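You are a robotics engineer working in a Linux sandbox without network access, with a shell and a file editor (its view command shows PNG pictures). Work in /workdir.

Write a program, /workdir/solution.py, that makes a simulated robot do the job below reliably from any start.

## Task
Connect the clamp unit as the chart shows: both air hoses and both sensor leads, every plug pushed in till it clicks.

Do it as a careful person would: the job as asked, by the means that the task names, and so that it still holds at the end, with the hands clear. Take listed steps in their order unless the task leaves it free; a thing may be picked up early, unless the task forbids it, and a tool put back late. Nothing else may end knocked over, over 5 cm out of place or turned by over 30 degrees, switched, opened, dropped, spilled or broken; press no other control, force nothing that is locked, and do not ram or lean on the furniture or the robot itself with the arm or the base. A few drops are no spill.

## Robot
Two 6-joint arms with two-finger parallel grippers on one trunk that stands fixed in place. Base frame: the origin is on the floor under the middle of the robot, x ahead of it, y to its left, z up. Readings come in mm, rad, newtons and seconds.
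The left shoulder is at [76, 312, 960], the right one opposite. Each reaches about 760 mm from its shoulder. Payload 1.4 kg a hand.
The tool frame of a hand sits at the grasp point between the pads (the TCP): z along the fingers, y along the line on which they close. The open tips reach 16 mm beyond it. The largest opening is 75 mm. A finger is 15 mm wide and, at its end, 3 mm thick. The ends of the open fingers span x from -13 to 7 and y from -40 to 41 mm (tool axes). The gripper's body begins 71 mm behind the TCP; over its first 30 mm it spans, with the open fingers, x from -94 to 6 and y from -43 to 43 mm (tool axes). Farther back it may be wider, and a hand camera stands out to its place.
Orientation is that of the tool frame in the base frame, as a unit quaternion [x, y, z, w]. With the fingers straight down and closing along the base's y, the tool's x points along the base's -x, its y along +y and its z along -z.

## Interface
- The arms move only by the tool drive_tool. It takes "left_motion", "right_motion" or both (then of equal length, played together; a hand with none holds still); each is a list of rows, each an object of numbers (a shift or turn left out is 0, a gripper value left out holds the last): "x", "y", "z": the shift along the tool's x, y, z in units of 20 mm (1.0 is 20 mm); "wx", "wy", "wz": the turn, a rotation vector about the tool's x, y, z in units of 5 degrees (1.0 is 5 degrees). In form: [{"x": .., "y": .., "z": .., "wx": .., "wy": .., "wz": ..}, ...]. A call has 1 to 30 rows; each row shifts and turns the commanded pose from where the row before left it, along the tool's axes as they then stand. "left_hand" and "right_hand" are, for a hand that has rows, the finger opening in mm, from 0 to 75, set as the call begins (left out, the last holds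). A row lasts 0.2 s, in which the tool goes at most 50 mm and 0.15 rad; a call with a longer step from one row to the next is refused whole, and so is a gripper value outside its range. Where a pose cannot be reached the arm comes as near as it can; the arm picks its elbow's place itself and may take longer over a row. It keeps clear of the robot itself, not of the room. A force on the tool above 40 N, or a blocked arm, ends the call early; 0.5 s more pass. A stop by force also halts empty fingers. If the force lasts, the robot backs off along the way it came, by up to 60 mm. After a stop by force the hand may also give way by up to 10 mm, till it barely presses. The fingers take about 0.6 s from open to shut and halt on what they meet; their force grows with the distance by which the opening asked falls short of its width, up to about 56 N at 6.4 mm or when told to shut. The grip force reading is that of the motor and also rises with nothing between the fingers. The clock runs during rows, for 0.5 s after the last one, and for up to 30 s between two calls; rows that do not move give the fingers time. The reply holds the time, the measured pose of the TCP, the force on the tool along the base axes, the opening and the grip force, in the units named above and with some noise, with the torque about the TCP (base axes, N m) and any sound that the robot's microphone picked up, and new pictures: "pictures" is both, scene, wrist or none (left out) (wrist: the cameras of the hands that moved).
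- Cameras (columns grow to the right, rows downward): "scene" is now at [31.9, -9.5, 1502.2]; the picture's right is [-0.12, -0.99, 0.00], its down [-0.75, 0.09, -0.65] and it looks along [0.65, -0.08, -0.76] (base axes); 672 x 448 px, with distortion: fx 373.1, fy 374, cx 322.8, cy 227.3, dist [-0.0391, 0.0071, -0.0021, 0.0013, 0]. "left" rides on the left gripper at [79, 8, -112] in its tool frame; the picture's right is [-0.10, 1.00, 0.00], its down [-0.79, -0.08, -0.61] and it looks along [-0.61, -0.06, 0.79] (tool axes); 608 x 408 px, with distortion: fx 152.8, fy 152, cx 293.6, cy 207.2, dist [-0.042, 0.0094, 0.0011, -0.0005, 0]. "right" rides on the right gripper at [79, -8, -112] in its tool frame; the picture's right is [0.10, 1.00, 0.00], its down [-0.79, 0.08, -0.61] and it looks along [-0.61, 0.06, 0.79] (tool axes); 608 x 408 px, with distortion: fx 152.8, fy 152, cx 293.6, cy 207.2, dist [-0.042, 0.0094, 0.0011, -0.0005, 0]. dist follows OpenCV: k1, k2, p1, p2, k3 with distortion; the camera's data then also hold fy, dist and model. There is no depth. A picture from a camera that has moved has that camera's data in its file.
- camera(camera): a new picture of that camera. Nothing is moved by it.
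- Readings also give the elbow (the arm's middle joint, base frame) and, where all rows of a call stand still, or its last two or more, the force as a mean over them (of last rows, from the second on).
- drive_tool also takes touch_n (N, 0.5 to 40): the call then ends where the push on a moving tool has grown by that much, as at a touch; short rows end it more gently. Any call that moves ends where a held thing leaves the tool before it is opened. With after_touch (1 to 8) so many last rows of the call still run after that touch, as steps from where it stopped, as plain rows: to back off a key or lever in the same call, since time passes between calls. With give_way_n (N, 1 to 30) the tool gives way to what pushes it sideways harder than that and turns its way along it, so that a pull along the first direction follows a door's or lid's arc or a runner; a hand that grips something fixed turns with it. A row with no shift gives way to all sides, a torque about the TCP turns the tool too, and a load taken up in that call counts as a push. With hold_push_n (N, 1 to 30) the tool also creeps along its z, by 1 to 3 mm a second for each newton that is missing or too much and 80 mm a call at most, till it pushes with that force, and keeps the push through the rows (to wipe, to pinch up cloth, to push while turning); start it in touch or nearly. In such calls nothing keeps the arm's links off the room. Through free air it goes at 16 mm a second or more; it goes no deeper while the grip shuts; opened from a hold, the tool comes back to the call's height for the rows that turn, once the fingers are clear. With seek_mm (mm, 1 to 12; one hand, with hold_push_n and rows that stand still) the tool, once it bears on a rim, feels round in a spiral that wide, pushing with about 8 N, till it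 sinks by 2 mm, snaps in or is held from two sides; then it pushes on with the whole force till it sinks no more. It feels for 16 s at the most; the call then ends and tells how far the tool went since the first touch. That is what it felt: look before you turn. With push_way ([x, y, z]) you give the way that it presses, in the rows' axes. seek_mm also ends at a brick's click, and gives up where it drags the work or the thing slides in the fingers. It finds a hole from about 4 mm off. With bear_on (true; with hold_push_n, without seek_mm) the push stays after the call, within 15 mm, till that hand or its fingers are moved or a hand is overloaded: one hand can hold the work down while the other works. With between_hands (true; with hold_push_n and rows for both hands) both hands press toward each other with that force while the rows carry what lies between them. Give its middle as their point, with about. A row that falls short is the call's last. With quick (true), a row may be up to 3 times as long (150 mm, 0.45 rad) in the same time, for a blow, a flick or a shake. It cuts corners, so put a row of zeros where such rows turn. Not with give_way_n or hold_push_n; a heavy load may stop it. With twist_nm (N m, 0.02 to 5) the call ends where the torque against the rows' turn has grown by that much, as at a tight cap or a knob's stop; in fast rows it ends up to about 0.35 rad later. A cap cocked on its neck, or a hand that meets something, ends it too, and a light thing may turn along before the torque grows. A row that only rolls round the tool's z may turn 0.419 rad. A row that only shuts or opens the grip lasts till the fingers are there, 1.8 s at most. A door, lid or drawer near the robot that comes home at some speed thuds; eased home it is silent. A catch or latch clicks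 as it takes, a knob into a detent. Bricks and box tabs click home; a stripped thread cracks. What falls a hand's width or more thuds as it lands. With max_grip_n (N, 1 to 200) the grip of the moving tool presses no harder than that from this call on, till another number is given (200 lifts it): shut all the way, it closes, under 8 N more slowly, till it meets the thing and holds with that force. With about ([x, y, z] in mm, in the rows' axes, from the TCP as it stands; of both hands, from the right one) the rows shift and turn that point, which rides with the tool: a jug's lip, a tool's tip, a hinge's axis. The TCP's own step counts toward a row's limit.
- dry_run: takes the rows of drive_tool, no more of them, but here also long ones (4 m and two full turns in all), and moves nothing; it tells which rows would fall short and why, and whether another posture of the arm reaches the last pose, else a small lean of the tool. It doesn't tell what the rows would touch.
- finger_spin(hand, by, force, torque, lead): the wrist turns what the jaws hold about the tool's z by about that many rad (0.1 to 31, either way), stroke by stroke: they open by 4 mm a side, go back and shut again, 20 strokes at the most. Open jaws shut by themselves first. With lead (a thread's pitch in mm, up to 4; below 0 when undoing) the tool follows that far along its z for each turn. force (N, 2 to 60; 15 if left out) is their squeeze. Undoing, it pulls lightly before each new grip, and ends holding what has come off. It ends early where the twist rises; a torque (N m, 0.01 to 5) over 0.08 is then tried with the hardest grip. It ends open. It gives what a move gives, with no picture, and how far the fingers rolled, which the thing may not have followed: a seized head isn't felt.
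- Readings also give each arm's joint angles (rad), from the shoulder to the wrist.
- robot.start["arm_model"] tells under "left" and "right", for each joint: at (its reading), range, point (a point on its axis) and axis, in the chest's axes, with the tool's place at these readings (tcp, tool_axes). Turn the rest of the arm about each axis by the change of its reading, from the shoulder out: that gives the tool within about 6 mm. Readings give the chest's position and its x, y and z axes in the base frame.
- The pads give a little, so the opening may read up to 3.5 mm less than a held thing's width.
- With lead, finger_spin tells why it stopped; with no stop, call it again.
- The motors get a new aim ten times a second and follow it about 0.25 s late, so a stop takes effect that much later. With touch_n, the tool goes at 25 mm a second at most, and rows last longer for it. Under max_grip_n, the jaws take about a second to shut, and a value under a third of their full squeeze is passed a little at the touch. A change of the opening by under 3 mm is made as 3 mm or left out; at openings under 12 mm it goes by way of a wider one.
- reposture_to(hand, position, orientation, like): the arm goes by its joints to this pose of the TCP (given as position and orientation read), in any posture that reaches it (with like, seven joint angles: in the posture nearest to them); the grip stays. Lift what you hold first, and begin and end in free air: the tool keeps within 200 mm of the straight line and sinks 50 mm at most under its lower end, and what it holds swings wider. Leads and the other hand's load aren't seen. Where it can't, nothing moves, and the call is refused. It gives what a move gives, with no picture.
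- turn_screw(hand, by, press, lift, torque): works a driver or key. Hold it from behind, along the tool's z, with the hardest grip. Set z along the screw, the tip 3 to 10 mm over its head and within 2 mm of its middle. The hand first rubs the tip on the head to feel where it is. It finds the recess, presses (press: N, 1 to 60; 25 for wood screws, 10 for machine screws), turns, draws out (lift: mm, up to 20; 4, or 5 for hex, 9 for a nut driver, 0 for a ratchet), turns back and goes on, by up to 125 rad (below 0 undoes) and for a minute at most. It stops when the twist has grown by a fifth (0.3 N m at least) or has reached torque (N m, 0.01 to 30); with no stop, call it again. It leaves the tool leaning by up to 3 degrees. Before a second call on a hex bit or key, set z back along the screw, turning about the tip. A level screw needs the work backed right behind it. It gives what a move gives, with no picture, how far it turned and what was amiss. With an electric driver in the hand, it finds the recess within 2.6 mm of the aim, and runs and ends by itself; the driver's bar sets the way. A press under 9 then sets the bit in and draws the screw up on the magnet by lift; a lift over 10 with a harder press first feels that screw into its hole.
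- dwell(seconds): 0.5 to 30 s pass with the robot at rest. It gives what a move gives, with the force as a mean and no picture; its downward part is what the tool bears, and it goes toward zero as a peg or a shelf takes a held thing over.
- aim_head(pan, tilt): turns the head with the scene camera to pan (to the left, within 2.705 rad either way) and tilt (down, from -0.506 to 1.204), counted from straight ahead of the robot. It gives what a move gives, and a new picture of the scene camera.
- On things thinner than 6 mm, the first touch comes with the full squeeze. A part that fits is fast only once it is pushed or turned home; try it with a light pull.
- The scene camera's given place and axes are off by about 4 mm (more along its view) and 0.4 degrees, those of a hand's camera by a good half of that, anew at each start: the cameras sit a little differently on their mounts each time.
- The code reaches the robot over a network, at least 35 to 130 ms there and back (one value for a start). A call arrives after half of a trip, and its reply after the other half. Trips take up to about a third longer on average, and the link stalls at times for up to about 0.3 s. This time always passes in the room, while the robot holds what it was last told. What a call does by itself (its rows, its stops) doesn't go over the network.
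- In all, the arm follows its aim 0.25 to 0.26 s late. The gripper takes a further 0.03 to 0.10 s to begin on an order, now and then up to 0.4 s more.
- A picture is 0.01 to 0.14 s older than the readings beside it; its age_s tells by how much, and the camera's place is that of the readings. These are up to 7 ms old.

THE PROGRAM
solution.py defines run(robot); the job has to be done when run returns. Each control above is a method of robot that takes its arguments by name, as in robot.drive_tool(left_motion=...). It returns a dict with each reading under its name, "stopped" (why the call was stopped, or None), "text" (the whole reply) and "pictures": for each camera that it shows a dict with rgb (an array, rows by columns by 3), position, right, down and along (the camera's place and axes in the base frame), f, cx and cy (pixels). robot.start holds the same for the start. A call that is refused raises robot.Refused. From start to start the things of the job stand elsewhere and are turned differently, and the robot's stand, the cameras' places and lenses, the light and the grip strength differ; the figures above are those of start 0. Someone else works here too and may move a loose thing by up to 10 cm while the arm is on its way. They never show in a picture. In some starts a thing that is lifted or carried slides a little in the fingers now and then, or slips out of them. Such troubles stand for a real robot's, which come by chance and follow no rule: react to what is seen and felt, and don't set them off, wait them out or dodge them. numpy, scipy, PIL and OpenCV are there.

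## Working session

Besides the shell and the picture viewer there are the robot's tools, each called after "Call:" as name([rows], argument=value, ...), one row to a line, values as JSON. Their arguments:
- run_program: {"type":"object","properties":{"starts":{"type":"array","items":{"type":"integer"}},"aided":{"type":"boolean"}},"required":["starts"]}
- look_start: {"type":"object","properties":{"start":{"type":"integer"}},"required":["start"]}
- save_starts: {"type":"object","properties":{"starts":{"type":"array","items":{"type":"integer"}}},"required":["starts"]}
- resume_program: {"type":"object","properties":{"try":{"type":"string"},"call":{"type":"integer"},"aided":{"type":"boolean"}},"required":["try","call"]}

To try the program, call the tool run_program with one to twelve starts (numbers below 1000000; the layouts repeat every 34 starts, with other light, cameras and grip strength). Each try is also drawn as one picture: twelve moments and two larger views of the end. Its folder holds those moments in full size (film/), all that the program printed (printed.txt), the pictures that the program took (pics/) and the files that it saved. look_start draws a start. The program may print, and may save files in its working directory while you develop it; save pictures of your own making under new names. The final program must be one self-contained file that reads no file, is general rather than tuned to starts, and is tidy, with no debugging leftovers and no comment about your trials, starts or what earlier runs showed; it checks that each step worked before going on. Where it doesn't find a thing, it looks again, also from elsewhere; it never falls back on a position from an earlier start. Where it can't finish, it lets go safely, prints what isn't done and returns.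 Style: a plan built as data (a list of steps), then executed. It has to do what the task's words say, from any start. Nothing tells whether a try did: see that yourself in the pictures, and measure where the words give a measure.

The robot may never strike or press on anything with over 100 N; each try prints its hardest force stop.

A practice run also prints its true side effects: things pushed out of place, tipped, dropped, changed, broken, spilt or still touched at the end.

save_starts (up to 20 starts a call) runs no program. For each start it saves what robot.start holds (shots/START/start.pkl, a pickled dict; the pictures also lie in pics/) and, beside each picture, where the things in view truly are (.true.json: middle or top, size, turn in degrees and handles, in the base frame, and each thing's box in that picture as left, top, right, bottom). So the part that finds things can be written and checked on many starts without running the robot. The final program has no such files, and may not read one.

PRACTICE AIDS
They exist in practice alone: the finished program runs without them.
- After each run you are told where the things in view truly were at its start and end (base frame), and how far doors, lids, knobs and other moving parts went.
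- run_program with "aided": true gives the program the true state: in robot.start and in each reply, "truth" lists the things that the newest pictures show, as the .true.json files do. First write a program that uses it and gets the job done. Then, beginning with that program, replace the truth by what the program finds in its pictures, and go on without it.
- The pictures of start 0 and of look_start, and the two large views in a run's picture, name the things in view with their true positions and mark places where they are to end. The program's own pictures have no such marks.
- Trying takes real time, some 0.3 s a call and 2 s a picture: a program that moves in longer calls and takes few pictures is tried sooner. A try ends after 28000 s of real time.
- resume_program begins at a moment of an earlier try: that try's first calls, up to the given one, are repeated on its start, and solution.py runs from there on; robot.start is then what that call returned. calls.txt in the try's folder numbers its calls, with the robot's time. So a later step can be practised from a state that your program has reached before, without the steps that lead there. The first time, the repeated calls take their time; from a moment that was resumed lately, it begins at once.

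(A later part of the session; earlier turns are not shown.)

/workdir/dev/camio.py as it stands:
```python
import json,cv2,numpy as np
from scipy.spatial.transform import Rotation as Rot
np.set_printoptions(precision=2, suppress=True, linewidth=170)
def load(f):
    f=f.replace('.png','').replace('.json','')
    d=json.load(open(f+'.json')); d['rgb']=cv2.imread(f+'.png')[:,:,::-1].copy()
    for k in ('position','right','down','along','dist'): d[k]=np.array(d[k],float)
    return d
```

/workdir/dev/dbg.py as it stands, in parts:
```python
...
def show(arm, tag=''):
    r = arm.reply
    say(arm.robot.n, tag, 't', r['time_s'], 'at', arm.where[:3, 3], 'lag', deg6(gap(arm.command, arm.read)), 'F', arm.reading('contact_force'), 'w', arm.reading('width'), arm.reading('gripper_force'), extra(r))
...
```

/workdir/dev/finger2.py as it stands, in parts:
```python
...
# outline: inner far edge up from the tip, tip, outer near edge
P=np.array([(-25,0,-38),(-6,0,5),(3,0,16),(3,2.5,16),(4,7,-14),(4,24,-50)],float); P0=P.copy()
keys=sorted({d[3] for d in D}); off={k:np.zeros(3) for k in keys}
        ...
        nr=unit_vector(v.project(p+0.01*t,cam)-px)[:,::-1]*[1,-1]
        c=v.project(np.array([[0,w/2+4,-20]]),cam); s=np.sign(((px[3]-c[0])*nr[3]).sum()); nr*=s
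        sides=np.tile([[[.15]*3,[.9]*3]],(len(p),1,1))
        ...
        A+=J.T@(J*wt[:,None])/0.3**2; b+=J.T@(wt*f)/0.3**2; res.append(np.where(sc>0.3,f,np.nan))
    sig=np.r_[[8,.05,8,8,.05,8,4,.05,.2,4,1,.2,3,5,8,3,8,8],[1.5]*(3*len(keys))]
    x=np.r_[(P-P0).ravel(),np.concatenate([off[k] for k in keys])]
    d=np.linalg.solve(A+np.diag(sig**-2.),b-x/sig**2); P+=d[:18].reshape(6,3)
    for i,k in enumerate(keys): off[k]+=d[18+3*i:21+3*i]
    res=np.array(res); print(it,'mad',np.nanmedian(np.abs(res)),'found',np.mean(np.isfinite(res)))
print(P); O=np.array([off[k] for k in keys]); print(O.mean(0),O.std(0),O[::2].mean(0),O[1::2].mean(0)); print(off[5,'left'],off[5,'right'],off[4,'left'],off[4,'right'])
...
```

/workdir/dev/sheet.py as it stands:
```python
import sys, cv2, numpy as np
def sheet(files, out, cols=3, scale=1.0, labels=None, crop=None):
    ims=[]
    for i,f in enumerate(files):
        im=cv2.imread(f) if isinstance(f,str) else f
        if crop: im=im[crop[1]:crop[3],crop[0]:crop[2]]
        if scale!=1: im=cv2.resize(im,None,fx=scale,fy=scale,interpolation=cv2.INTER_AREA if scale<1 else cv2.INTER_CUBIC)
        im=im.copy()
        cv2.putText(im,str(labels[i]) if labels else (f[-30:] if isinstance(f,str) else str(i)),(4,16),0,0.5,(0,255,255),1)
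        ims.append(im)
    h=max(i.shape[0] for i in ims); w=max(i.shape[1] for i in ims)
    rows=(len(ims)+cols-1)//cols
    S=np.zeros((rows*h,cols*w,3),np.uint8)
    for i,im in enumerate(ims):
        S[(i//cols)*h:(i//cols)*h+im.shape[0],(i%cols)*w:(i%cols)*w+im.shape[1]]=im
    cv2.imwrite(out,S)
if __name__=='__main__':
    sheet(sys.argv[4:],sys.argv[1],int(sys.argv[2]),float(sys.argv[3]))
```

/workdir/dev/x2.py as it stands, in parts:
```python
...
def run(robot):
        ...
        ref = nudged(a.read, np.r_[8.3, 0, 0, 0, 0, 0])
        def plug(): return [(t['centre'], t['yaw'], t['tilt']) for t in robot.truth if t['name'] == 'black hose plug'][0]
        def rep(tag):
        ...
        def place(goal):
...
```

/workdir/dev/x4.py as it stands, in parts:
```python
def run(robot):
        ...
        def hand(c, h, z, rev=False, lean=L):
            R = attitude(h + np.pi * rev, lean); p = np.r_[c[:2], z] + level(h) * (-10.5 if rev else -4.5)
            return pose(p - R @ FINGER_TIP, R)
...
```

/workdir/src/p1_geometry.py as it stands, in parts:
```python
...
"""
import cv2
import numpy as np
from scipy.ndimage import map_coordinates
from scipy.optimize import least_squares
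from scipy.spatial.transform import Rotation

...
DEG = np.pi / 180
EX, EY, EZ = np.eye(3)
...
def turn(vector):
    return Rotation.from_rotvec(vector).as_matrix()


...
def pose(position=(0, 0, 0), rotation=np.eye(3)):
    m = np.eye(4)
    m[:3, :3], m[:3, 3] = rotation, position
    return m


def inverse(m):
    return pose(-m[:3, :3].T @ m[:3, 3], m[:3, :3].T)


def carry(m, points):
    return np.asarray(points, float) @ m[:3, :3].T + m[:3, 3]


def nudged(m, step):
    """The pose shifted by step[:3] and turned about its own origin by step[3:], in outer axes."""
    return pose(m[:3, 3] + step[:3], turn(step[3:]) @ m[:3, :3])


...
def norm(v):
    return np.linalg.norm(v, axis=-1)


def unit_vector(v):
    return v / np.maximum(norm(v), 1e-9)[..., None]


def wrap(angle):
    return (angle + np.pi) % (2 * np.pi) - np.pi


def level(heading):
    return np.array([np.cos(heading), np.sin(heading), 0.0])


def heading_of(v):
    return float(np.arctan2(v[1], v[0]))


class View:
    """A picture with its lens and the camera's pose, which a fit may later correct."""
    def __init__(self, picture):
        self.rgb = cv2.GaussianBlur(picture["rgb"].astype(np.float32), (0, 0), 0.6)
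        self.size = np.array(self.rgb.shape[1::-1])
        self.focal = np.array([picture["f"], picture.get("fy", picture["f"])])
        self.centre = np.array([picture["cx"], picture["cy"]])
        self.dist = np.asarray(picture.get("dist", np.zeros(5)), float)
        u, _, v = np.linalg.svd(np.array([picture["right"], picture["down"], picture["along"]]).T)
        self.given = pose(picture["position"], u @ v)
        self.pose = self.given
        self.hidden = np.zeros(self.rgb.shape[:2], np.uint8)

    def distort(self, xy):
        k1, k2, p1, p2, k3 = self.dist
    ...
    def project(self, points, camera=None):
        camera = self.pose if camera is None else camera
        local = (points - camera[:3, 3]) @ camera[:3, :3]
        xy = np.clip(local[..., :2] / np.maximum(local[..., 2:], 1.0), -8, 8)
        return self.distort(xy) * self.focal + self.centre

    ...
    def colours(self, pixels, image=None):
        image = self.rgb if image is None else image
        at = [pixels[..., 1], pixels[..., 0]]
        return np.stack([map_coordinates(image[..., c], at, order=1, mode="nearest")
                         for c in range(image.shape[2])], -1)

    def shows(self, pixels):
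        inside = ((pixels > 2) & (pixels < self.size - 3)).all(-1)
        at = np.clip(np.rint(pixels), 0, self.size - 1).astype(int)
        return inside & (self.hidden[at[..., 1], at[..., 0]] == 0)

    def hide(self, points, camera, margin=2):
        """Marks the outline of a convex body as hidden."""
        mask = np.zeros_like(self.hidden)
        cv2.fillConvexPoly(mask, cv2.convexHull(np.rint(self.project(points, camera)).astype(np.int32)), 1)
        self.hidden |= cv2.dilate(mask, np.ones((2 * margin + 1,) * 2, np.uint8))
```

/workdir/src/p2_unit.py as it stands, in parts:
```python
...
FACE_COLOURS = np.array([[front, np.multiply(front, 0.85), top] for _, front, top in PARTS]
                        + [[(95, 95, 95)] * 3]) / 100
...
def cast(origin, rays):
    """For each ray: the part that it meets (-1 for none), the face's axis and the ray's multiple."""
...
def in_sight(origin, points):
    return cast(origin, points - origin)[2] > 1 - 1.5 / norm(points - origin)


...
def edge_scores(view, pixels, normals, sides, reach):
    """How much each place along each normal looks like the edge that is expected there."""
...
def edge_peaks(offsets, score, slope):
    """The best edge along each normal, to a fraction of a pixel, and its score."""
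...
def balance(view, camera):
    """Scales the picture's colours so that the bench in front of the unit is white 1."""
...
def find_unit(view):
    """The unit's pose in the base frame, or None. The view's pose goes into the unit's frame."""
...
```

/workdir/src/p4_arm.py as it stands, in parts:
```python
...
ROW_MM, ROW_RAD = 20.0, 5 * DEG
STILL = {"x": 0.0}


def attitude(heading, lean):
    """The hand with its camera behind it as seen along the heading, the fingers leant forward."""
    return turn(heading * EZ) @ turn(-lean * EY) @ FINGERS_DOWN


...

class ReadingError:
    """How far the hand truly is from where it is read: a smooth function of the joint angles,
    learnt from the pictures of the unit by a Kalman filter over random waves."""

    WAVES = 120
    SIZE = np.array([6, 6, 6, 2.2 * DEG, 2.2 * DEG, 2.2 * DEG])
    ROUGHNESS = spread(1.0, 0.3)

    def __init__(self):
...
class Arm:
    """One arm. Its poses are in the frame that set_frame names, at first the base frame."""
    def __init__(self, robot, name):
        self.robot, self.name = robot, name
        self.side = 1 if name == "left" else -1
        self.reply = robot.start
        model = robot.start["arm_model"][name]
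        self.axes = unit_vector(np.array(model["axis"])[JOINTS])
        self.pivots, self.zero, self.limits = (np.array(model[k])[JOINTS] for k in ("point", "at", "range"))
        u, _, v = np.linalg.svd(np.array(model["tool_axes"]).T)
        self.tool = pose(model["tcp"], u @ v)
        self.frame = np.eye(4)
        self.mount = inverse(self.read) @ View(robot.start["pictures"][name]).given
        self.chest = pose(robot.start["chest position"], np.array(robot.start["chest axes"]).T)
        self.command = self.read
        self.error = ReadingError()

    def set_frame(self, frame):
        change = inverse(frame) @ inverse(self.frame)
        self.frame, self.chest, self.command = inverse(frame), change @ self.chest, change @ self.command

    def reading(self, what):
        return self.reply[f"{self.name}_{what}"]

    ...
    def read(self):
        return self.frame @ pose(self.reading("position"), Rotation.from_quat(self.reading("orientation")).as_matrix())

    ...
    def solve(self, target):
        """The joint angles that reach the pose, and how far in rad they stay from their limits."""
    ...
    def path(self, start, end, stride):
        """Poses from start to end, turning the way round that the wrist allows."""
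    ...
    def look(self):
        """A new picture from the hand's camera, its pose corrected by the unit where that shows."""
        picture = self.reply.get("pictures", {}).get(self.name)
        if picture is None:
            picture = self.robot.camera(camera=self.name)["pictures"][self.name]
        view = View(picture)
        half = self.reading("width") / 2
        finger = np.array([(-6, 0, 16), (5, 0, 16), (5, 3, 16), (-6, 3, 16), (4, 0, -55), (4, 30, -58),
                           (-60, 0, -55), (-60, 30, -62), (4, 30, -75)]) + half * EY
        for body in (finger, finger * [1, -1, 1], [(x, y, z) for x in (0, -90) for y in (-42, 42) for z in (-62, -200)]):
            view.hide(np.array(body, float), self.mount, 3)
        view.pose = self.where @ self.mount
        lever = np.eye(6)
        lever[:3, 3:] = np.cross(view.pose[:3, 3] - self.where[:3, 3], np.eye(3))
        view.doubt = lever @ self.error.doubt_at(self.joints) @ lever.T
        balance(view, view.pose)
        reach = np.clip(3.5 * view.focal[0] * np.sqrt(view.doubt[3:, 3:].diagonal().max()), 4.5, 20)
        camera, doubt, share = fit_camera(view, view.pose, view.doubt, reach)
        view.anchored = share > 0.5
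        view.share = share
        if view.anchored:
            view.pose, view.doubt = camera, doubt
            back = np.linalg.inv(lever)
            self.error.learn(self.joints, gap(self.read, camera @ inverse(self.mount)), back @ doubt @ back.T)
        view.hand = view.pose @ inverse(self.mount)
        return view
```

```bash
cd /workdir && export OMP_NUM_THREADS=1 OPENBLAS_NUM_THREADS=1 && python3 - <<'E'
s=open('dev/finger2.py').read()
s=s.replace("c=v.project(np.array([[0,w/2+4,-20]]),cam); s=np.sign(((px[3]-c[0])*nr[3]).sum()); nr*=s","c=v.project(np.array([[0,w/2+10,-20]]),cam); s=np.sign(((px[3]-c[0])*nr[3]).sum()); nr*=s")
s=s.replace("P=np.array([(-25,0,-38),(-6,0,5),(3,0,16),(3,2.5,16),(4,7,-14),(4,24,-50)],float)","P=np.array([(-32,0,-30),(-8,0,5),(5,0,16),(5,2.5,16),(6,7,-12),(6,23,-50)],float)")
s=s.replace("[8,.05,8,8,.05,8,4,.05,.2,4,1,.2,3,5,8,3,8,8]","[8,.05,.1,8,.05,.1,4,.05,.2,4,1,.2,3,5,3,3,8,.1]")
s=s.replace("x=np.r_[(P-P0)","sig[[20+3*i for i in range(len(keys))]]=2.0; x=np.r_[(P-P0)")
s=s.replace("print(it,'mad'","print(it,P.ravel(),'mad'")
open('dev/finger2.py','w').write(s)
E
python3 -W ignore dev/finger2.py
```

```text
0 [-37.46   0.42 -30.   -13.94   0.12   5.13   3.52   0.02  15.91   5.73   2.58  15.97   6.61   7.25 -13.26   6.64  22.45 -50.  ] mad 1.7294532723059435 found 0.8005674232309746
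1 [-38.53   0.64 -29.98 -14.39   0.24   5.11   1.7   -0.05  16.14   6.2    2.21  15.95   6.5    7.28 -13.49   6.71  22.27 -50.  ] mad 0.17419955669657539 found 0.8190921228304406
2 [-38.58   0.63 -29.97 -14.61   0.28   5.04   0.86  -0.07  16.2    6.4    2.06  16.02   6.41   7.34 -13.25   6.65  22.4  -50.  ] mad 0.11561624834388293 found 0.8100801068090788
3 [-38.55   0.61 -29.97 -14.63   0.29   5.01   0.39  -0.08  16.22   6.55   1.94  16.07   6.36   7.38 -13.14   6.66  22.41 -50.  ] mad 0.10893549409008449 found 0.8039052069425902
4 [-38.44   0.59 -29.98 -14.62   0.29   5.     0.16  -0.09  16.21   6.61   1.89  16.09   6.33   7.41 -13.12   6.68  22.41 -50.  ] mad 0.10785815774887686 found 0.8014018691588785
5 [-38.31   0.55 -29.98 -14.55   0.29   5.     0.01  -0.09  16.21   6.65   1.86  16.1    6.32   7.42 -13.12   6.68  22.42 -50.  ] mad 0.10563159783651693 found 0.7962283044058746
6 [-38.31   0.55 -29.98 -14.54   0.29   4.99  -0.05  -0.09  16.21   6.66   1.85  16.11   6.32   7.42 -13.11   6.67  22.43 -50.  ] mad 0.10560392215312346 found 0.7968958611481975
7 [-38.32   0.55 -29.98 -14.53   0.29   4.99  -0.09  -0.09  16.21   6.66   1.85  16.12   6.32   7.42 -13.11   6.67  22.43 -50.  ] mad 0.1052872297077776 found 0.7967289719626168
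[[-38.32   0.55 -29.98]
 [-14.53   0.29   4.99]
 [ -0.09  -0.09  16.21]
 [  6.66   1.85  16.12]
 [  6.32   7.42 -13.11]
 [  6.67  22.43 -50.  ]]
[ 0.01  0.55 -0.5 ] [2.   1.45 2.23] [-0.21  0.46 -0.76] [ 0.23  0.65 -0.24]
[-1.9  -2.26  3.54] [-3.56  0.61  0.69] [ 1.    2.34 -2.42] [-0.81 -2.69 -0.71]
[-0.03  0.01 -0.    0.02 -0.    0.04  0.07  0.04 -0.01  0.06  0.1   0.04  0.06 -0.06 -0.04 -0.04 -0.01 -0.04 -0.   -0.03 -0.01 -0.    0.02 -0.    0.02  0.04  0.06  0.02
  0.06  0.04  0.06 -0.01  0.02  0.02  0.03 -0.01 -0.09 -0.02  0.06 -0.03 -0.04  0.01  0.03  0.02  0.02  0.   -0.02 -0.02 -0.   -0.02 -0.03 -0.06 -0.09 -0.09 -0.07 -0.06]
[-0.58 -0.46 -0.35 -0.13 -0.07 -0.02  0.06  0.06 -0.02  0.11  0.13  0.    0.44  0.03  0.04 -0.05 -0.03  0.04 -0.06 -0.03  0.   -0.02 -0.    0.03  0.03  0.01  0.12  0.08
 -0.59 -0.62 -0.5  -0.41 -0.22 -0.27 -0.23 -0.27 -0.04 -0.09 -0.08 -0.29  0.22  0.15  0.12  0.02  0.06  0.02  0.05 -0.   -0.07 -0.21 -0.07 -0.19 -0.12 -0.14 -0.13 -0.18]
[-0.86 -0.79 -0.81 -0.49 -0.3  -0.24 -0.23  0.03 -0.06 -0.03   nan   nan  0.05  0.15  0.1   0.04  0.01 -0.02  0.04  0.06  0.03  0.04  0.08  0.11  0.06  0.17  0.21  0.2
 -0.73 -0.73 -0.86 -0.61 -0.48 -0.38 -0.25 -0.05 -0.41 -0.55   nan   nan  0.93  0.21  0.25  0.23  0.11  0.08  0.1   0.12  0.06  0.05  0.03 -0.13 -0.06 -0.09 -0.05 -0.03]
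```

```bash
cd /workdir && export OMP_NUM_THREADS=1 OPENBLAS_NUM_THREADS=1 && cat > dev/cols.py <<'E'
import pickle,sys,glob; sys.path.insert(0,'dev')
exec(open('src/p1_geometry.py').read()+open('src/p2_unit.py').read()+open('src/p4_arm.py').read())
from camio import load
L=pickle.load(open('tmp/layouts.pk','rb'))
print([t for t in L[5][2] if 'plug' in t['name']][:2])
from collections import defaultdict
C=defaultdict(list)
for st,(U,cam,T) in L.items():
    if U is None: continue
    v=View(pickle.load(open(f'shots/{st}/start.pkl','rb'))['pictures']['scene']); v.pose=cam; balance(v,cam)
    for t in T:
        if 'plug' not in t['name']: continue
        c=carry(inverse(U),t['centre']); col=t['name'].split()[0]
        best=None
        for sg in (-90,90):
            d=level((t['yaw']+sg)*DEG)
            b=v.colours(v.project(np.array([c-d*6,c+d*11])))
            sc=np.ptp(b[0]) if col!='black' else -b[0].sum()
            if best is None or sc>best[0]: best=(sc,b)
        C[col].append(best[1])
for k,c in C.items():
    c=np.array(c); print(k,len(c)); print(np.percentile(c[:,0],[25,50,75],axis=0).ravel(),' collar',np.percentile(c[:,1],[25,50,75],axis=0).ravel())
E
python3 dev/cols.py
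```

```text
[{'name': 'blue hose plug', 'centre': [452.0, 401.0, 747.0], 'size': [15.0, 15.0, 57.0], 'yaw': -55.0, 'tilt': 90, 'foot_top_z': [737.0, 757.0], 'box': [142, 228, 155, 247]}, {'name': 'blue hose plug', 'centre': [495.0, 339.0, 747.0], 'size': [15.0, 15.0, 57.0], 'yaw': -55.0, 'tilt': 90, 'foot_top_z': [737.0, 757.0], 'box': [171, 212, 183, 230]}]
blue 46
[0.3  0.46 0.72 0.35 0.5  0.91 0.52 0.61 1.  ]  collar [0.51 0.49 0.38 0.61 0.57 0.47 0.7  0.62 0.61]
black 46
[0.34 0.33 0.31 0.38 0.37 0.35 0.48 0.48 0.47]  collar [0.56 0.49 0.4  0.7  0.63 0.47 0.87 0.79 0.58]
yellow 46
[0.98 0.85 0.31 1.02 0.9  0.35 1.12 0.97 0.41]  collar [0.53 0.52 0.46 0.65 0.62 0.51 0.77 0.75 0.6 ]
green 46
[0.29 0.64 0.4  0.33 0.7  0.42 0.44 0.73 0.49]  collar [0.53 0.57 0.55 0.61 0.63 0.61 0.78 0.79 0.78]
```

```bash
cd /workdir && export OMP_NUM_THREADS=1 OPENBLAS_NUM_THREADS=1 && cat > src/p3_plugs.py <<'E'


# ---------------------------------------------------------------- the plugs
# A plug's frame: x toward its tip, the origin in the middle of its coloured body.

Lead = namedtuple("Lead", "name colour air sockets")
BLACK = Lead("black hose", (0.25, 0.25, 0.25), True, ("OPEN", "2"))
YELLOW = Lead("yellow lead", (1.05, 0.92, 0.28), False, ("SWITCH", "X2"))
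BLUE = Lead("blue hose", (0.25, 0.42, 0.95), True, ("4", "SHUT"))
GREEN = Lead("green lead", (0.25, 0.68, 0.33), False, ("X3", "PART"))
BRASS = (0.68, 0.57, 0.33)
TIP = 33.0
PLUG_RADIUS = 7.2
PIN_LENGTH = 13.0
BENCH = (-184, 330, -605, 605)  # the x and y ranges of its top
CHART = (130, 330, -300, 300, 0, 400)
LYING = np.array([10, 10, 0.8, 2 * DEG, 20 * DEG])  # doubt in a plug's x, y, z, pitch and heading


def lying_at(place, heading):
    return pose([place[0], place[1], PLUG_RADIUS], turn(heading * EZ))


def plug_pieces(lead):
    """The convex pieces of a plug, from the tip backward: their points, and which stain they show."""
    angles = np.arange(12) * np.pi / 6
    pin, cable = (3.5, 2.6) if lead.air else (4.5, 2.0)
    metal = (0.0, float(lead.air))
    pieces = [([(0, pin - 1.5), (2, pin), (13, pin)], metal),
              ([(13, PLUG_RADIUS), (23, PLUG_RADIUS)], metal),
              ([(23, PLUG_RADIUS), (44.5, PLUG_RADIUS), (48, 4)], (1.0, 0.0)),
              ([(48, 4), (57, 3.5)], (1.0, 0.0)),
              ([(57, cable), (72, cable)], (1.0, 0.0))]
    return [(np.vstack([np.c_[0 * angles + TIP - back, r * np.cos(angles), r * np.sin(angles)] for back, r in rings]),
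             np.array(stain)) for rings, stain in pieces]


def hue_share(rgb, colour):
    """How much of this hue each pixel holds, from 0 to 1."""
    hue = np.subtract(colour, np.mean(colour))
    light = rgb.mean(-1)
    chroma = rgb - light[..., None]
    along = chroma @ unit_vector(hue)
    across = norm(chroma - along[..., None] * unit_vector(hue))
    full = norm(hue) * (0.45 + 0.35 * light / np.mean(colour))
    return np.clip((along - across - 0.02) / full, 0, 1)


def stains(view, lead, distance):
    """Per pixel, how much it looks like the lead and like brass, for a plug at about that distance."""
    brass = hue_share(view.rgb, BRASS) * lead.air
    if lead is not BLACK:
        return np.dstack([hue_share(view.rgb, lead.colour), brass])
    light = view.rgb.max(2)
    size = int(13 * view.focal[0] / distance) * 2 + 3
    around = cv2.morphologyEx(light, cv2.MORPH_CLOSE, cv2.getStructuringElement(cv2.MORPH_ELLIPSE, (size, size)))
    dark = np.clip((0.8 - light / np.maximum(around, 0.05)) / 0.4, 0, 1)
    return np.dstack([dark * np.clip(1.3 - 4 * np.ptp(view.rgb, axis=2) / (light + 0.3), 0, 1), brass])


def on_bench(points, margin=0.0):
    x, y = points[..., 0], points[..., 1]
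    return (x > BENCH[0] + margin) & (x < BENCH[1] - margin) & (y > BENCH[2] + margin) & (y < BENCH[3] - margin)


def at_height(view, pixels, height):
    """Where the pixels' rays come down to that height."""
    rays, eye = view.rays(pixels), view.pose[:3, 3]
    return eye + rays * ((height - eye[2]) / np.minimum(rays[..., 2], -1e-3))[..., None]


class Patch:
    """The pixels round a plug in one view, for comparing with the plug's model."""

    def __init__(self, view, lead, plug, margin):
        self.view, self.pieces = view, plug_pieces(lead)
        eye = view.pose[:3, 3]
        distance = norm(plug[:3, 3] - eye)
        outline = view.project(carry(plug, np.vstack([points for points, _ in self.pieces])))
        mask = np.zeros_like(view.hidden)
        cv2.fillConvexPoly(mask, cv2.convexHull(np.rint(outline).astype(np.int32)), 1)
        size = int(margin * view.focal[0] / distance + 2) * 2 + 1
        self.pixels = np.argwhere(cv2.dilate(mask, np.ones((size, size), np.uint8)))[:, ::-1]
        self.seen = view.stains(lead, distance)[self.pixels[:, 1], self.pixels[:, 0]]
        rays = view.rays(self.pixels.astype(float))
        part, axis, depth = cast(eye, rays)
        behind = FACE_COLOURS[part, axis]
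        clear = view.shows(self.pixels) & (depth * norm(rays) > distance - 10)
        plain = (part < 0) & on_bench(at_height(view, self.pixels.astype(float), 0), 3)
        alike = ~plain if lead is BLACK else hue_share(behind, lead.colour) > 0.2
        self.weight = np.c_[clear & ~alike, clear & (hue_share(behind, BRASS) < 0.2) & lead.air].astype(float)
        self.weight[self.outside(carry(plug, [(TIP - back, y, z) for back, r in ((64, 5), (95, 22))
                                              for y in (-r, r) for z in (-r, r)])) < 0] = 0

    def outside(self, points):
        """How many pixels each pixel lies outside the outline of a convex body."""
        hull = cv2.convexHull(self.view.project(points).astype(np.float32))[:, 0]
        normals = unit_vector(np.roll(hull, -1, 0) - hull)[:, ::-1] * [1, -1]
        return (self.pixels @ normals.T - (hull * normals).sum(1)).max(1)

    def drawn(self, plug):
        image = np.zeros_like(self.seen)
        eye = carry(inverse(plug), self.view.pose[:3, 3])[0]
        for points, stain in sorted(self.pieces, key=lambda piece: -abs(piece[0][:, 0].mean() - eye)):
            cover = 0.5 - 0.5 * np.tanh(self.outside(carry(plug, points)) / 1.2)
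            image += cover[:, None] * (stain - image)
        return image

    def misfit(self, plug):
        return ((self.drawn(plug) - self.seen) * self.weight).ravel()

    def match(self, plug):
        """From 0 to 1: how well the picture shows a plug there."""
        drawn = self.drawn(plug)
        weight = self.weight * (self.outside(carry(plug, np.vstack([p for p, _ in self.pieces]))) < 2)[:, None]
        return 2 * (weight * drawn * self.seen).sum() / ((weight * (drawn ** 2 + self.seen ** 2)).sum() + 0.1 * (drawn ** 2).sum() + 1)


def fit_plug(views, lead, guess, doubt):
    """The plug's pose that fits the views best, and how well it matches the last of them."""
    def moved(step):
        step = step * doubt
        return guess @ pose(step[:3], turn(np.r_[0, step[3:]]))

    step = np.zeros(5)
    for margin in (6, 3):
        patches = [Patch(view, lead, moved(step), margin) for view in views]

        def misfit(s):
            return np.concatenate([patch.misfit(moved(s)) / 0.6 for patch in patches] + [s])

        for _ in range(5):
            now = misfit(step)
            probes = np.diag([0.1, 0.1, 0.1, 0.005, 0.005] / doubt)
            rates = np.stack([(misfit(step + probe) - now) / probe.sum() for probe in probes], 1)
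            change = np.linalg.solve(rates.T @ rates, -rates.T @ now)
            step = step + change
            if np.all(np.abs(change) < probes.diagonal()):
                break
    return moved(step), patches[-1].match(moved(step))


def plug_candidates(view, lead, near, radius, count):
    """Rough poses of what may be the lead's plugs lying on the bench within the radius."""
    eye = view.pose[:3, 3]
    image = view.stains(lead, norm(near - eye))
    pixels = np.argwhere((image[..., 0] > 0.45) & (view.hidden == 0))[:, ::-1].astype(float)
    places = at_height(view, pixels, PLUG_RADIUS)
    places = places[on_bench(places, -15) & (norm(places - near) < radius)]
    places = places[np.unique(np.rint(places[:, :2] / 2.5), axis=0, return_index=True)[1]]
    places = places[in_sight(eye, places) & ~((places[:, 0] > CHART[0]) & (np.abs(places[:, 1]) < CHART[3]))]
    if not len(places):
        return []
    probes = np.array([(x, y, 0, 1 / 12) for x in (7, 2, -3, -8) for y in (-4.5, 0, 4.5)]  # x, y, stain, weight
                      + [(x, 0, 0, 0.1) for x in (-18, -24, -32)]
                      + [(x, y, 0, -0.12) for x, r in ((5, 12), (-7, 12), (-26, 9)) for y in (-r, r)]
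                      + [(x, 0, 0, -0.2) for x in (19, 27)]
                      + [(x, y, 1, 0.15) for x, y in ((16, -3), (16, 3), (24, 0))])
    headings = np.arange(30) * np.pi / 15
    scores = []
    for heading in headings:
        across = unit_vector(np.cross(places - eye, level(heading)))[:, None]
        points = places[:, None] + probes[:, :1] * level(heading) + probes[:, 1:2] * across
        seen = view.colours(view.project(points), image)
        scores.append(seen[:, np.arange(len(probes)), probes[:, 2].astype(int)] @ probes[:, 3])
    scores, found = np.array(scores), []
    while len(found) < count and scores.max() > 0.3:
        h, p = np.unravel_index(scores.argmax(), scores.shape)
        found.append(lying_at(places[p], headings[h]))
        scores[np.ix_(np.abs(wrap(headings - headings[h])) < 1, norm(places - places[p]) < 16)] = 0
    return found


def find_plugs(view, lead, near=np.zeros(3), radius=1000.0, count=8):
    """The plugs of the lead that lie in view, best first, each with its match."""
    fits = [fit_plug([view], lead, guess, LYING) for guess in plug_candidates(view, lead, near, radius, count)]
    plugs = []
    for plug, match in sorted(fits, key=lambda fit: -fit[1]):
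        if all(norm(plug[:3, 3] - other[:3, 3]) > 14 for other, _ in plugs):
            plugs.append((plug, match))
    return plugs
E
python3 - <<'E'
s=open('/workdir/src/p1_geometry.py').read()
s=s.replace("import cv2\n","from collections import namedtuple\n\nimport cv2\n").replace("from scipy.optimize import least_squares\n","")
s=s.replace("""        self.hidden = np.zeros(self.rgb.shape[:2], np.uint8)
""","""        self.hidden = np.zeros(self.rgb.shape[:2], np.uint8)
        self.stained = {}
""")
s=s.replace("""    def shows(self, pixels):""","""    def stains(self, lead, distance):
        if lead not in self.stained:
            self.stained[lead] = stains(self, lead, distance)
        return self.stained[lead]

    def shows(self, pixels):""")
open('/workdir/src/p1_geometry.py','w').write(s)
E
cat > dev/t_head.py <<'E'
import pickle,sys,glob,time; sys.path.insert(0,'dev')
exec(''.join(open(f).read() for f in sorted(glob.glob('src/p[1-4]*'))))
from camio import load
L=pickle.load(open('tmp/layouts.pk','rb'))
for st,(U,cam,T) in L.items():
    if U is None: continue
    v=View(pickle.load(open(f'shots/{st}/start.pkl','rb'))['pictures']['scene']); v.pose=cam; balance(v,cam); t0=time.time(); s=''
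    for lead in (BLACK,YELLOW,BLUE,GREEN):
        tr=[(carry(inverse(U),t['centre']),t['yaw']) for t in T if 'plug' in t['name'] and lead.name.split()[0] in t['name']]
        P=find_plugs(v,lead); s+=' | %d:'%len(tr)
        for p,m in P[:3]:
            c=carry(p,[4.5,0,0]); d=min(tr,key=lambda t:norm(t[0]-c)) if tr else (c+99,0)
            e=(heading_of(p[:,0])/DEG-d[1])%180-90
            s+=' %.2f'%m+('(%d,%d)'%(norm(d[0]-c),e) if norm(d[0]-c)<15 else 'x')
    print(st,'%.1f'%(time.time()-t0),s)
E
python3 dev/t_head.py
```

```text
0 4.6  | 2: 0.92(1,0) 0.91(3,0) 0.75x | 2: 0.94(5,0) 0.91(5,0) | 2: 0.88(4,0) 0.87(3,0) 0.66x | 2: 0.90(5,0)
3 3.4  | 2: 0.91(3,-1) 0.90(1,1) 0.70x | 2: 0.93(0,0) 0.93(2,0) 0.85x | 2: 0.86(3,0) 0.84(3,0) | 2: 0.90(1,0) 0.90(2,-3)
4 4.1  | 2: 0.91(9,0) 0.91(9,0) 0.55x | 2: 0.94(10,0) 0.94(10,0) 0.84x | 2: 0.89(10,1) 0.89(11,1) 0.65x | 2: 0.88(10,-1) 0.88(11,-2)
5 3.3  | 2: 0.92(5,-1) 0.90(5,0) 0.62x | 2: 0.94(5,0) 0.94(6,0) | 2: 0.87(6,0) 0.87(6,0) 0.67x | 2: 0.89(9,-4) 0.87(8,-2)
6 2.7  | 2: 0.92(6,-1) 0.90(6,1) 0.73x | 2: 0.94(5,-1) 0.86x 0.68(12,43) | 2: 0.86(6,0) 0.85(5,0) 0.62x | 2: 0.87(6,-2)
7 3.0  | 2: 0.91(8,0) 0.90(4,1) 0.78x | 2: 0.93(3,1) 0.93(3,0) | 2: 0.87(10,0) 0.69x 0.53x | 2: 0.88(2,0) 0.86(1,0)
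8 2.9  | 2: 0.92(8,-1) 0.91(9,1) 0.70x | 2: 0.94(7,0) 0.93(6,1) | 2: 0.89(8,0) 0.88(9,0) 0.65x | 2: 0.88(10,-2)
10 2.0  | 2: 0.91(2,-1) 0.89(4,1) 0.72x | 2: 0.94(6,0) 0.93(4,-1) 0.84x | 2: | 2: 0.89(5,-2) 0.87(6,-2)
11 2.3  | 2: 0.90(5,0) 0.88(6,1) 0.74x | 2: 0.93(6,0) 0.83x | 2: 0.81(6,1) 0.80(7,0) | 2: 0.87(6,-1) 0.80(8,-6)
12 2.9  | 2: 0.92(1,0) 0.87(5,0) 0.83x | 2: 0.93(5,0) 0.93(5,0) 0.84x | 2: 0.86(4,1) 0.85(3,0) 0.56x | 2: 0.86(7,-2)
13 3.9  | 2: 0.91(6,0) 0.90(2,0) 0.78x | 2: 0.93(2,0) 0.93(2,0) | 2: 0.83(4,-1) 0.82(4,0) | 2: 0.84(2,-4) 0.81(2,-5)
14 5.5  | 2: 0.92(6,0) 0.92(4,1) 0.79x | 2: 0.94(3,0) 0.94(4,0) | 2: 0.89(5,0) 0.88(6,0) | 2: 0.91(3,-1) 0.90(4,-1)
15 4.4  | 2: 0.91(8,0) 0.89(2,0) 0.72x | 2: 0.94(3,0) 0.94(2,0) | 2: 0.86(6,-2) 0.86(7,-1) | 2: 0.90(1,-2) 0.88(1,-1)
16 4.0  | 2: 0.92(0,-1) 0.88(1,1) 0.78x | 2: 0.93(1,0) 0.92(2,0) | 2: 0.86(2,0) 0.85(1,0) | 2: 0.83(3,-2) 0.83(3,-3)
18 2.7  | 2: 0.92(5,-1) 0.92(5,0) 0.71x | 2: 0.94(6,0) 0.94(5,0) | 2: 0.89(5,0) 0.86(5,2) | 2: 0.92(7,-1) 0.84(9,-3)
21 2.7  | 2: 0.92(4,0) 0.92(4,1) 0.63x | 2: 0.94(3,0) 0.94(2,-1) 0.81x | 2: 0.90(5,0) 0.90(5,0) | 2: 0.90(3,-1) 0.88(5,-6)
23 2.1  | 2: 0.92(13,-2) 0.90x 0.72x | 2: 0.93x 0.92x | 2: 0.87x 0.87x | 2: 0.86x 0.77x
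25 2.7  | 2: 0.92(7,0) 0.91(6,0) 0.72x | 2: 0.94(5,0) 0.94(6,0) | 2: 0.87(7,0) 0.64x 0.48x | 2: 0.89(6,-2) 0.88(7,-3)
27 2.5  | 2: 0.92(5,-1) 0.91(2,1) 0.73x | 2: 0.94(2,-2) 0.94(4,-1) 0.83x | 2: 0.89(4,1) 0.89(4,0) | 2: 0.90(3,1)
28 2.0  | 2: 0.92(5,0) 0.90(7,1) 0.76x | 2: 0.93(10,1) 0.87(10,-2) | 2: 0.86(6,1) 0.85(7,0) | 2: 0.88(11,-2) 0.85(11,-1)
29 2.6  | 2: 0.92(9,0) 0.91(8,0) 0.77x | 2: 0.94(6,0) 0.94(6,-1) | 2: 0.88(9,1) 0.88(9,0) | 2: 0.89(5,-1) 0.88(5,-2)
30 3.3  | 2: 0.92(6,0) 0.91(5,1) 0.78x | 2: 0.94(4,4) 0.87(5,0) | 2: 0.86(7,1) 0.83(6,2) | 2: 0.92(5,-2) 0.91(5,0)
33 2.1  | 2: 0.91(6,0) 0.91(5,0) 0.40x | 2: 0.94(4,-2) 0.93(5,0) | 2: 0.85(8,0) 0.84(8,0) | 2: 0.88(5,-1) 0.87(5,-1)
```

```bash
cd /workdir && export OMP_NUM_THREADS=1 OPENBLAS_NUM_THREADS=1 && python3 - <<'E'
s=open('/workdir/src/p4_arm.py').read()
s=s.replace('''STILL = {"x": 0.0}
''','''STILL = {"x": 0.0}
# A finger's outline as the hand's camera sees it, from the far edge of its pad round the tip.
FINGER = np.array([(-38.3, 0.5, -30), (-14.5, 0.3, 5), (0, 0, 16.2), (6.7, 1.9, 16.1), (6.3, 7.4, -13.1), (6.7, 22.4, -50)])
FINGER_ROOT = np.array([(-55, 0, -55), (6.5, 0, -13), (6.5, 0, -60), (6.5, 30, -60), (6.5, 30, -75)])
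PALM = np.array([(x, y, z) for x in (0, -90) for y in (-42, 42) for z in (-62, -200)], float)
MIRROR = np.array([1, -1, 1])
''')
s=s.replace('''class ReadingError:''','''def camera_mount(view, mount, opening):
    """The camera's place on the hand, corrected by where its picture shows the fingers."""
    view.rgb /= np.percentile(view.rgb[150:260, 220:380].reshape(-1, 3), 75, axis=0)
    shares = np.linspace(0.15, 0.85, 6)[:, None]
    points = np.vstack([a + shares * (b - a) for a, b in zip(FINGER, FINGER[1:])]) + opening / 2 * EY
    tangents = np.repeat(unit_vector(np.diff(FINGER, axis=0)), len(shares), axis=0)
    points, tangents = np.vstack([points, points * MIRROR]), np.vstack([tangents, -tangents * MIRROR])
    sides = np.tile([[0.15] * 3, [0.9] * 3], (len(points), 1, 1))
    shift = np.zeros(3)
    for span in (8, 6, 4, 3, 2, 2):
        pixels = view.project(points - shift, mount)
        normals = unit_vector(view.project(points - shift + tangents, mount) - pixels)[:, ::-1] * [OUT, -OUT]
        found, score = edge_peaks(*edge_scores(view, pixels, normals, sides, span))
        rates = np.stack([((view.project(points - shift - e, mount) - pixels) * normals).sum(1) for e in np.eye(3)], 1)
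        weight = (score > 0.3) * score / (1 + (2.5 * found / span) ** 2) / 0.3 ** 2
        shift += np.linalg.solve(rates.T @ (rates * weight[:, None]) + np.eye(3) / 4, rates.T @ (weight * found) - shift / 4)
    return nudged(mount, np.r_[shift, 0, 0, 0])


class ReadingError:''')
s=s.replace('''        self.mount = inverse(self.read) @ View(robot.start["pictures"][name]).given
''','''        view = View(robot.start["pictures"][name])
        self.mount = camera_mount(view, inverse(self.read) @ view.given, self.reading("width"))
''')
a=s.index("        half = self.reading"); b=s.index("        view.pose = self.where @ self.mount")
s=s[:a]+'''        half = self.reading("width") / 2 * EY
        for part in (FINGER[:5] + half, np.vstack([FINGER[[0, 4, 5]], FINGER_ROOT]) + half):
            view.hide(part, self.mount, 1)
            view.hide(part * MIRROR, self.mount, 1)
        view.hide(PALM, self.mount, 3)
'''+s[b:]
open('/workdir/src/p4_arm.py','w').write(s)
E
cat > tmp/f.py <<'E'
import pickle,sys,glob,time; sys.path.insert(0,'dev')
exec(''.join(open(f).read() for f in sorted(glob.glob('src/p[1-4]*'))))
from camio import load
for OUT in (1,-1):
  for st in (5,4):
    class R: start=pickle.load(open(f'shots/{st}/start.pkl','rb'))
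    for n in ('left','right'):
        a=Arm(R,n); print(OUT,st,n,a.mount[:3,3]-(inverse(a.read)@View(R.start['pictures'][n]).given)[:3,3])
E
python3 tmp/f.py
```

```text
1 5 left [-1.54 -2.25  3.03]
1 5 right [-3.36  0.68  0.67]
1 4 left [ 1.08  2.42 -2.5 ]
1 4 right [-0.82 -2.77 -0.53]
-1 5 left [3.65 1.63 1.73]
-1 5 right [1.32 5.04 0.67]
-1 4 left [ 1.9  -2.73 -2.49]
-1 4 right [ 0.67  4.82 -2.63]
```

```bash
cd /workdir && export OMP_NUM_THREADS=1 OPENBLAS_NUM_THREADS=1 && sed -i 's/\[OUT, -OUT\]/[1, -1]/' src/p4_arm.py && cat > dev/replay.py <<'E'
"""Rebuilds the views of an earlier run."""
import pickle,sys,glob,os; sys.path.insert(0,'dev')
exec(''.join(open(f).read() for f in sorted(glob.glob('src/p[1-4]*'))))
from camio import load
def views(run):
    st=int(run.split('start')[1]); L=pickle.load(open(f'runs/{run}/log.pkl','rb'))
    class R: start=pickle.load(open(f'shots/{st}/start.pkl','rb'))
    arms={n:Arm(R,n) for n in ('left','right')}
    pics={c:[f for f in sorted(glob.glob(f'runs/{run}/pics/*_{c}.png'))][1:] for c in ('left','right','scene')}
    U=None; out={}; last=None
    for i,(n,k,rep) in enumerate(L):
        if 'left_position' in rep: last=rep
        for c in pics:
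            if not os.path.exists(f'runs/{run}/c{i+1:03d}_{c}.pk'): continue
            f=pics[c].pop(0); p=load(f)
            if c=='scene':
                v=View(p)
                if U is None:
                    U=find_unit(v); cam=v.pose
                    for a in arms.values(): a.set_frame(U)
                else: v.pose=cam; balance(v,cam)
            else:
                a=arms[c]; a.reply=dict(last,pictures={c:p}); v=a.look(); v.width=a.reading('width')
            v.f=f; v.n=i+1; v.U=U; v.truth=rep.get('truth'); out[os.path.basename(f)[:3]]=v
    return out
def overlay(v,lead,plugs,k=5,r=40,stain=False):
    c=v.project(plugs[0][:3,3]).astype(int); x0,y0=max(c[0]-r,0),max(c[1]-r,0)
    im=np.clip(v.rgb*170,0,255)[...,::-1].astype(np.uint8)
    if stain: s=v.stained[lead]; im=np.dstack([s[...,0]*255,v.hidden*60,s[...,1]*255]).astype(np.uint8)
    z=cv2.resize(im[y0:y0+2*r,x0:x0+2*r],None,fx=k,fy=k,interpolation=cv2.INTER_CUBIC)
    for p,col in zip(plugs,((0,0,255),(0,255,255))):
        for pts,_ in plug_pieces(lead):
            cv2.polylines(z,[cv2.convexHull(np.rint((v.project(carry(p,pts))-[x0,y0]+.5)*k-.5).astype(np.int32))],True,col,1)
    return z if 'scene' in v.f else cv2.rotate(z,cv2.ROTATE_180)
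if __name__=='__main__':
    for r in sys.argv[1:]: pickle.dump({k:v.__dict__ for k,v in views(r).items()},open(f'tmp/views_{r}.pk','wb'))
def cached(r):
    out={}
    for k,d in pickle.load(open(f'tmp/views_{r}.pk','rb')).items(): out[k]=View.__new__(View); out[k].__dict__=d
    return out
def p5(p): return np.r_[p[:3,3],-np.arcsin(p[2,0])/DEG,heading_of(p[:,0])/DEG]
E
python3 dev/replay.py 006_start5 014_start5 010_start4 010_start5
cat > dev/t_hand.py <<'E'
import sys; sys.path.insert(0,'dev')
from replay import *
from sheet import sheet
HELD=np.array([2,0.4,1,4*DEG,1*DEG])
ims=[]
def seq(run,lead,lying,held):
    V=cached(run); print(run,lead.name)
    for k in lying:
        v=V[k]; t=time.time(); P=find_plugs(v,lead,np.r_[v.hand[:2,3],7],90,5)
        p=min([q for q in P if q[1]>0.7] or P,key=lambda q:norm(q[0][:2,3]-v.hand[:2,3]))[0]
        print(k,v.anchored,'%.1f'%(time.time()-t),p5(p),['%.2f'%m for _,m in P],'hand',v.hand[:3,3],'in hand',(inverse(v.hand)@p)[:3,3])
    ims.append(overlay(v,lead,[p],4,35)); ims.append(overlay(v,lead,[p],4,35,True))
    g=inverse(v.hand)@p; ax=unit_vector(g[:3,0]*[1,0,1]); up=np.cross(ax,EY); up*=np.sign(-up[2]); g=pose(g[:3,3]*[1,0,1],np.c_[ax,np.cross(up,ax),up])
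    for k in held:
        v=V[k]; p,m=fit_plug([v],lead,v.hand@g,HELD); print('  held',k,p5(inverse(v.hand@g)@p),'%.2f'%m)
        if k==held[1]: ims.append(overlay(v,lead,[p],4,35)); ims.append(overlay(v,lead,[p],4,35,True))
seq('006_start5',BLACK,['007','009','010'],['011','012','014','015'])
seq('014_start5',BLUE,['005','007','009'],['010','012','014','016'])
seq('014_start5',BLUE,['022','025','027','029'],['030','032','034','036'])
seq('014_start5',GREEN,['039','040','043'],['044','045','048','050'])
seq('014_start5',GREEN,['056','059','061','063'],['064','066','068'])
sheet(ims,'tmp/a.png',4,labels=['']*len(ims))
E
python3 dev/t_hand.py
```

```text
006_start5 black hoseTraceback (most recent call last):
  File "/workdir/dev/t_hand.py", line 17, in <module>
    seq('006_start5',BLACK,['007','009','010'],['011','012','014','015'])
    ~~~^^^^^^^^^^^^^^^^^^^^^^^^^^^^^^^^^^^^^^^^^^^^^^^^^^^^^^^^^^^^^^^^^^
  File "/workdir/dev/t_hand.py", line 9, in seq
    v=V[k]; t=time.time(); P=find_plugs(v,lead,np.r_[v.hand[:2,3],7],90,5)
              ^^^^
NameError: name 'time' is not defined. Did you forget to import 'time'?
```

```bash
cd /workdir && export OMP_NUM_THREADS=1 OPENBLAS_NUM_THREADS=1 && sed -i 's/^import pickle,sys,glob,os;/import pickle,sys,glob,os,time;/' dev/replay.py && python3 dev/t_hand.py
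```

```text
006_start5 black hose
007 False 1.4 [-101.62  455.56    6.83    0.56   84.11] ['0.92', '0.74', '0.54'] hand [-100.04  443.57   76.53] in hand [22.01  2.84 67.18]
009 False 2.0 [-101.38  455.69    6.9     0.92   83.98] ['0.92', '0.66', '0.58'] hand [-102.81  444.38   36.41] in hand [ 3.62 -0.55 31.43]
010 False 2.7 [-100.89  456.51    7.08    1.72   84.19] ['0.91', '0.67'] hand [-103.27  444.32   17.1 ] in hand [-6.23 -1.29 14.63]
  held 011 [-1.9   0.01 -0.1  -1.02  0.61] 0.88
  held 012 [ 0.15 -0.05  0.43 -0.69  0.23] 0.92
  held 014 [1.54 0.1  0.88 5.87 0.35] 0.55
  held 015 [ 1.36  0.31  0.82 -3.67  0.99] 0.49
014_start5 blue hose
005 True 1.0 [  -3.4   484.83    5.82    0.89 -145.7 ] ['0.92', '0.91', '0.75'] hand [ -7.36 484.08  87.72] in hand [36.31 -0.91 73.52]
007 True 0.9 [  -2.87  484.69    5.62   -0.69 -145.52] ['0.91', '0.86', '0.53'] hand [-11.48 481.98  37.82] in hand [ 7.26 -2.73 32.52]
009 True 1.0 [  41.76  420.4     5.36    0.79 -146.65] ['0.91', '0.65', '0.01'] hand [-10.08 481.95  17.42] in hand [ -1.69 -80.16  13.88]
  held 010 [ 0.98 -0.05  0.42 -4.02 -0.21] 0.77
  held 012 [ 1.14  0.09  0.42 -4.64 -0.45] 0.77
  held 014 [-0.38  0.21  0.17 -4.87 -0.38] 0.72
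  held 016 [ 0.93  0.06  0.28 -4.31 -0.22] 0.84
014_start5 blue hose
022 False 0.9 [-41.52 427.71   6.47  -0.23 -88.27] ['0.92', '0.90'] hand [-38.05 421.69 113.37] in hand [44.35  4.59 97.41]
025 False 1.1 [-40.19 423.73   6.15   4.93 -89.31] ['0.92', '0.89'] hand [-39.09 430.47  84.77] in hand [31.32 -2.34 72.4 ]
027 True 1.3 [-37.8  424.96   5.71   7.06 -89.06] ['0.91', '0.84'] hand [-36.1  432.6   37.53] in hand [ 8.31 -2.4  31.61]
029 True 1.4 [ 40.06 431.98   5.26   4.26 -84.92] ['0.90', '0.00'] hand [-37.24 433.    15.02] in hand [ 4.39 77.17  9.87]
  held 030 [ 0.  0.  0. -0.  0.] 0.00
  held 032 [ 0.  0.  0. -0.  0.] 0.00
  held 034 [ 0.  0.  0. -0.  0.] 0.00
  held 036 [ 0.  0.  0. -0.  0.] 0.00
014_start5 green lead
039 True 1.0 [  79.75 -442.72    6.72   -2.61 -173.23] ['0.92', '0.91', '0.70'] hand [  75.68 -451.03   82.29] in hand [31.16  8.58 68.94]
040 True 1.1 [  71.99 -367.27    6.61   -3.33 -167.67] ['0.88', '0.76'] hand [  68.85 -449.82   37.11] in hand [ 4.35 81.96 31.92]
043 True 1.1 [  70.02 -366.82    6.73   -3.59 -159.24] ['0.88', '0.80'] hand [  73.75 -445.61   16.25] in hand [ 0.37 78.84  9.86]
  held 044 [-1.49  0.04  0.73 -2.89  0.06] 0.00
  held 045 [-1.42  0.03  0.72 -2.73  0.05] 0.00
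  held 048 [-1.36  0.04  0.69 -2.62  0.05] 0.00
  held 050 [-1.61  0.09  0.79 -2.99  0.12] 0.01
014_start5 green lead
056 False 0.8 [ -45.84 -431.48    6.8    -1.8    94.56] ['0.94', '0.92'] hand [ -43.99 -423.54  110.7 ] in hand [41.02 -2.21 95.78]
059 True 0.4 [ -44.77 -424.54    5.89    4.12   93.45] ['0.86', '0.83'] hand [ -43.85 -434.17   89.02] in hand [32.49  4.84 76.98]
061 False 0.5 [ -44.31 -423.81    5.22    4.77   91.28] ['0.83', '0.76', '0.73'] hand [ -46.03 -433.96   41.04] in hand [ 8.49  0.19 36.29]
063 True 0.4 [  37.57 -396.12    6.66    0.77   98.74] ['0.78', '0.69'] hand [ -47.06 -432.68   16.98] in hand [-41.31 -75.52  34.57]
  held 064 [-1.38 -0.01 -1.07  2.36 -0.01] 0.00
  held 066 [-1.38 -0.01 -1.07  2.36 -0.01] 0.00
  held 068 [-1.38 -0.01 -1.07  2.36 -0.01] 0.00
```

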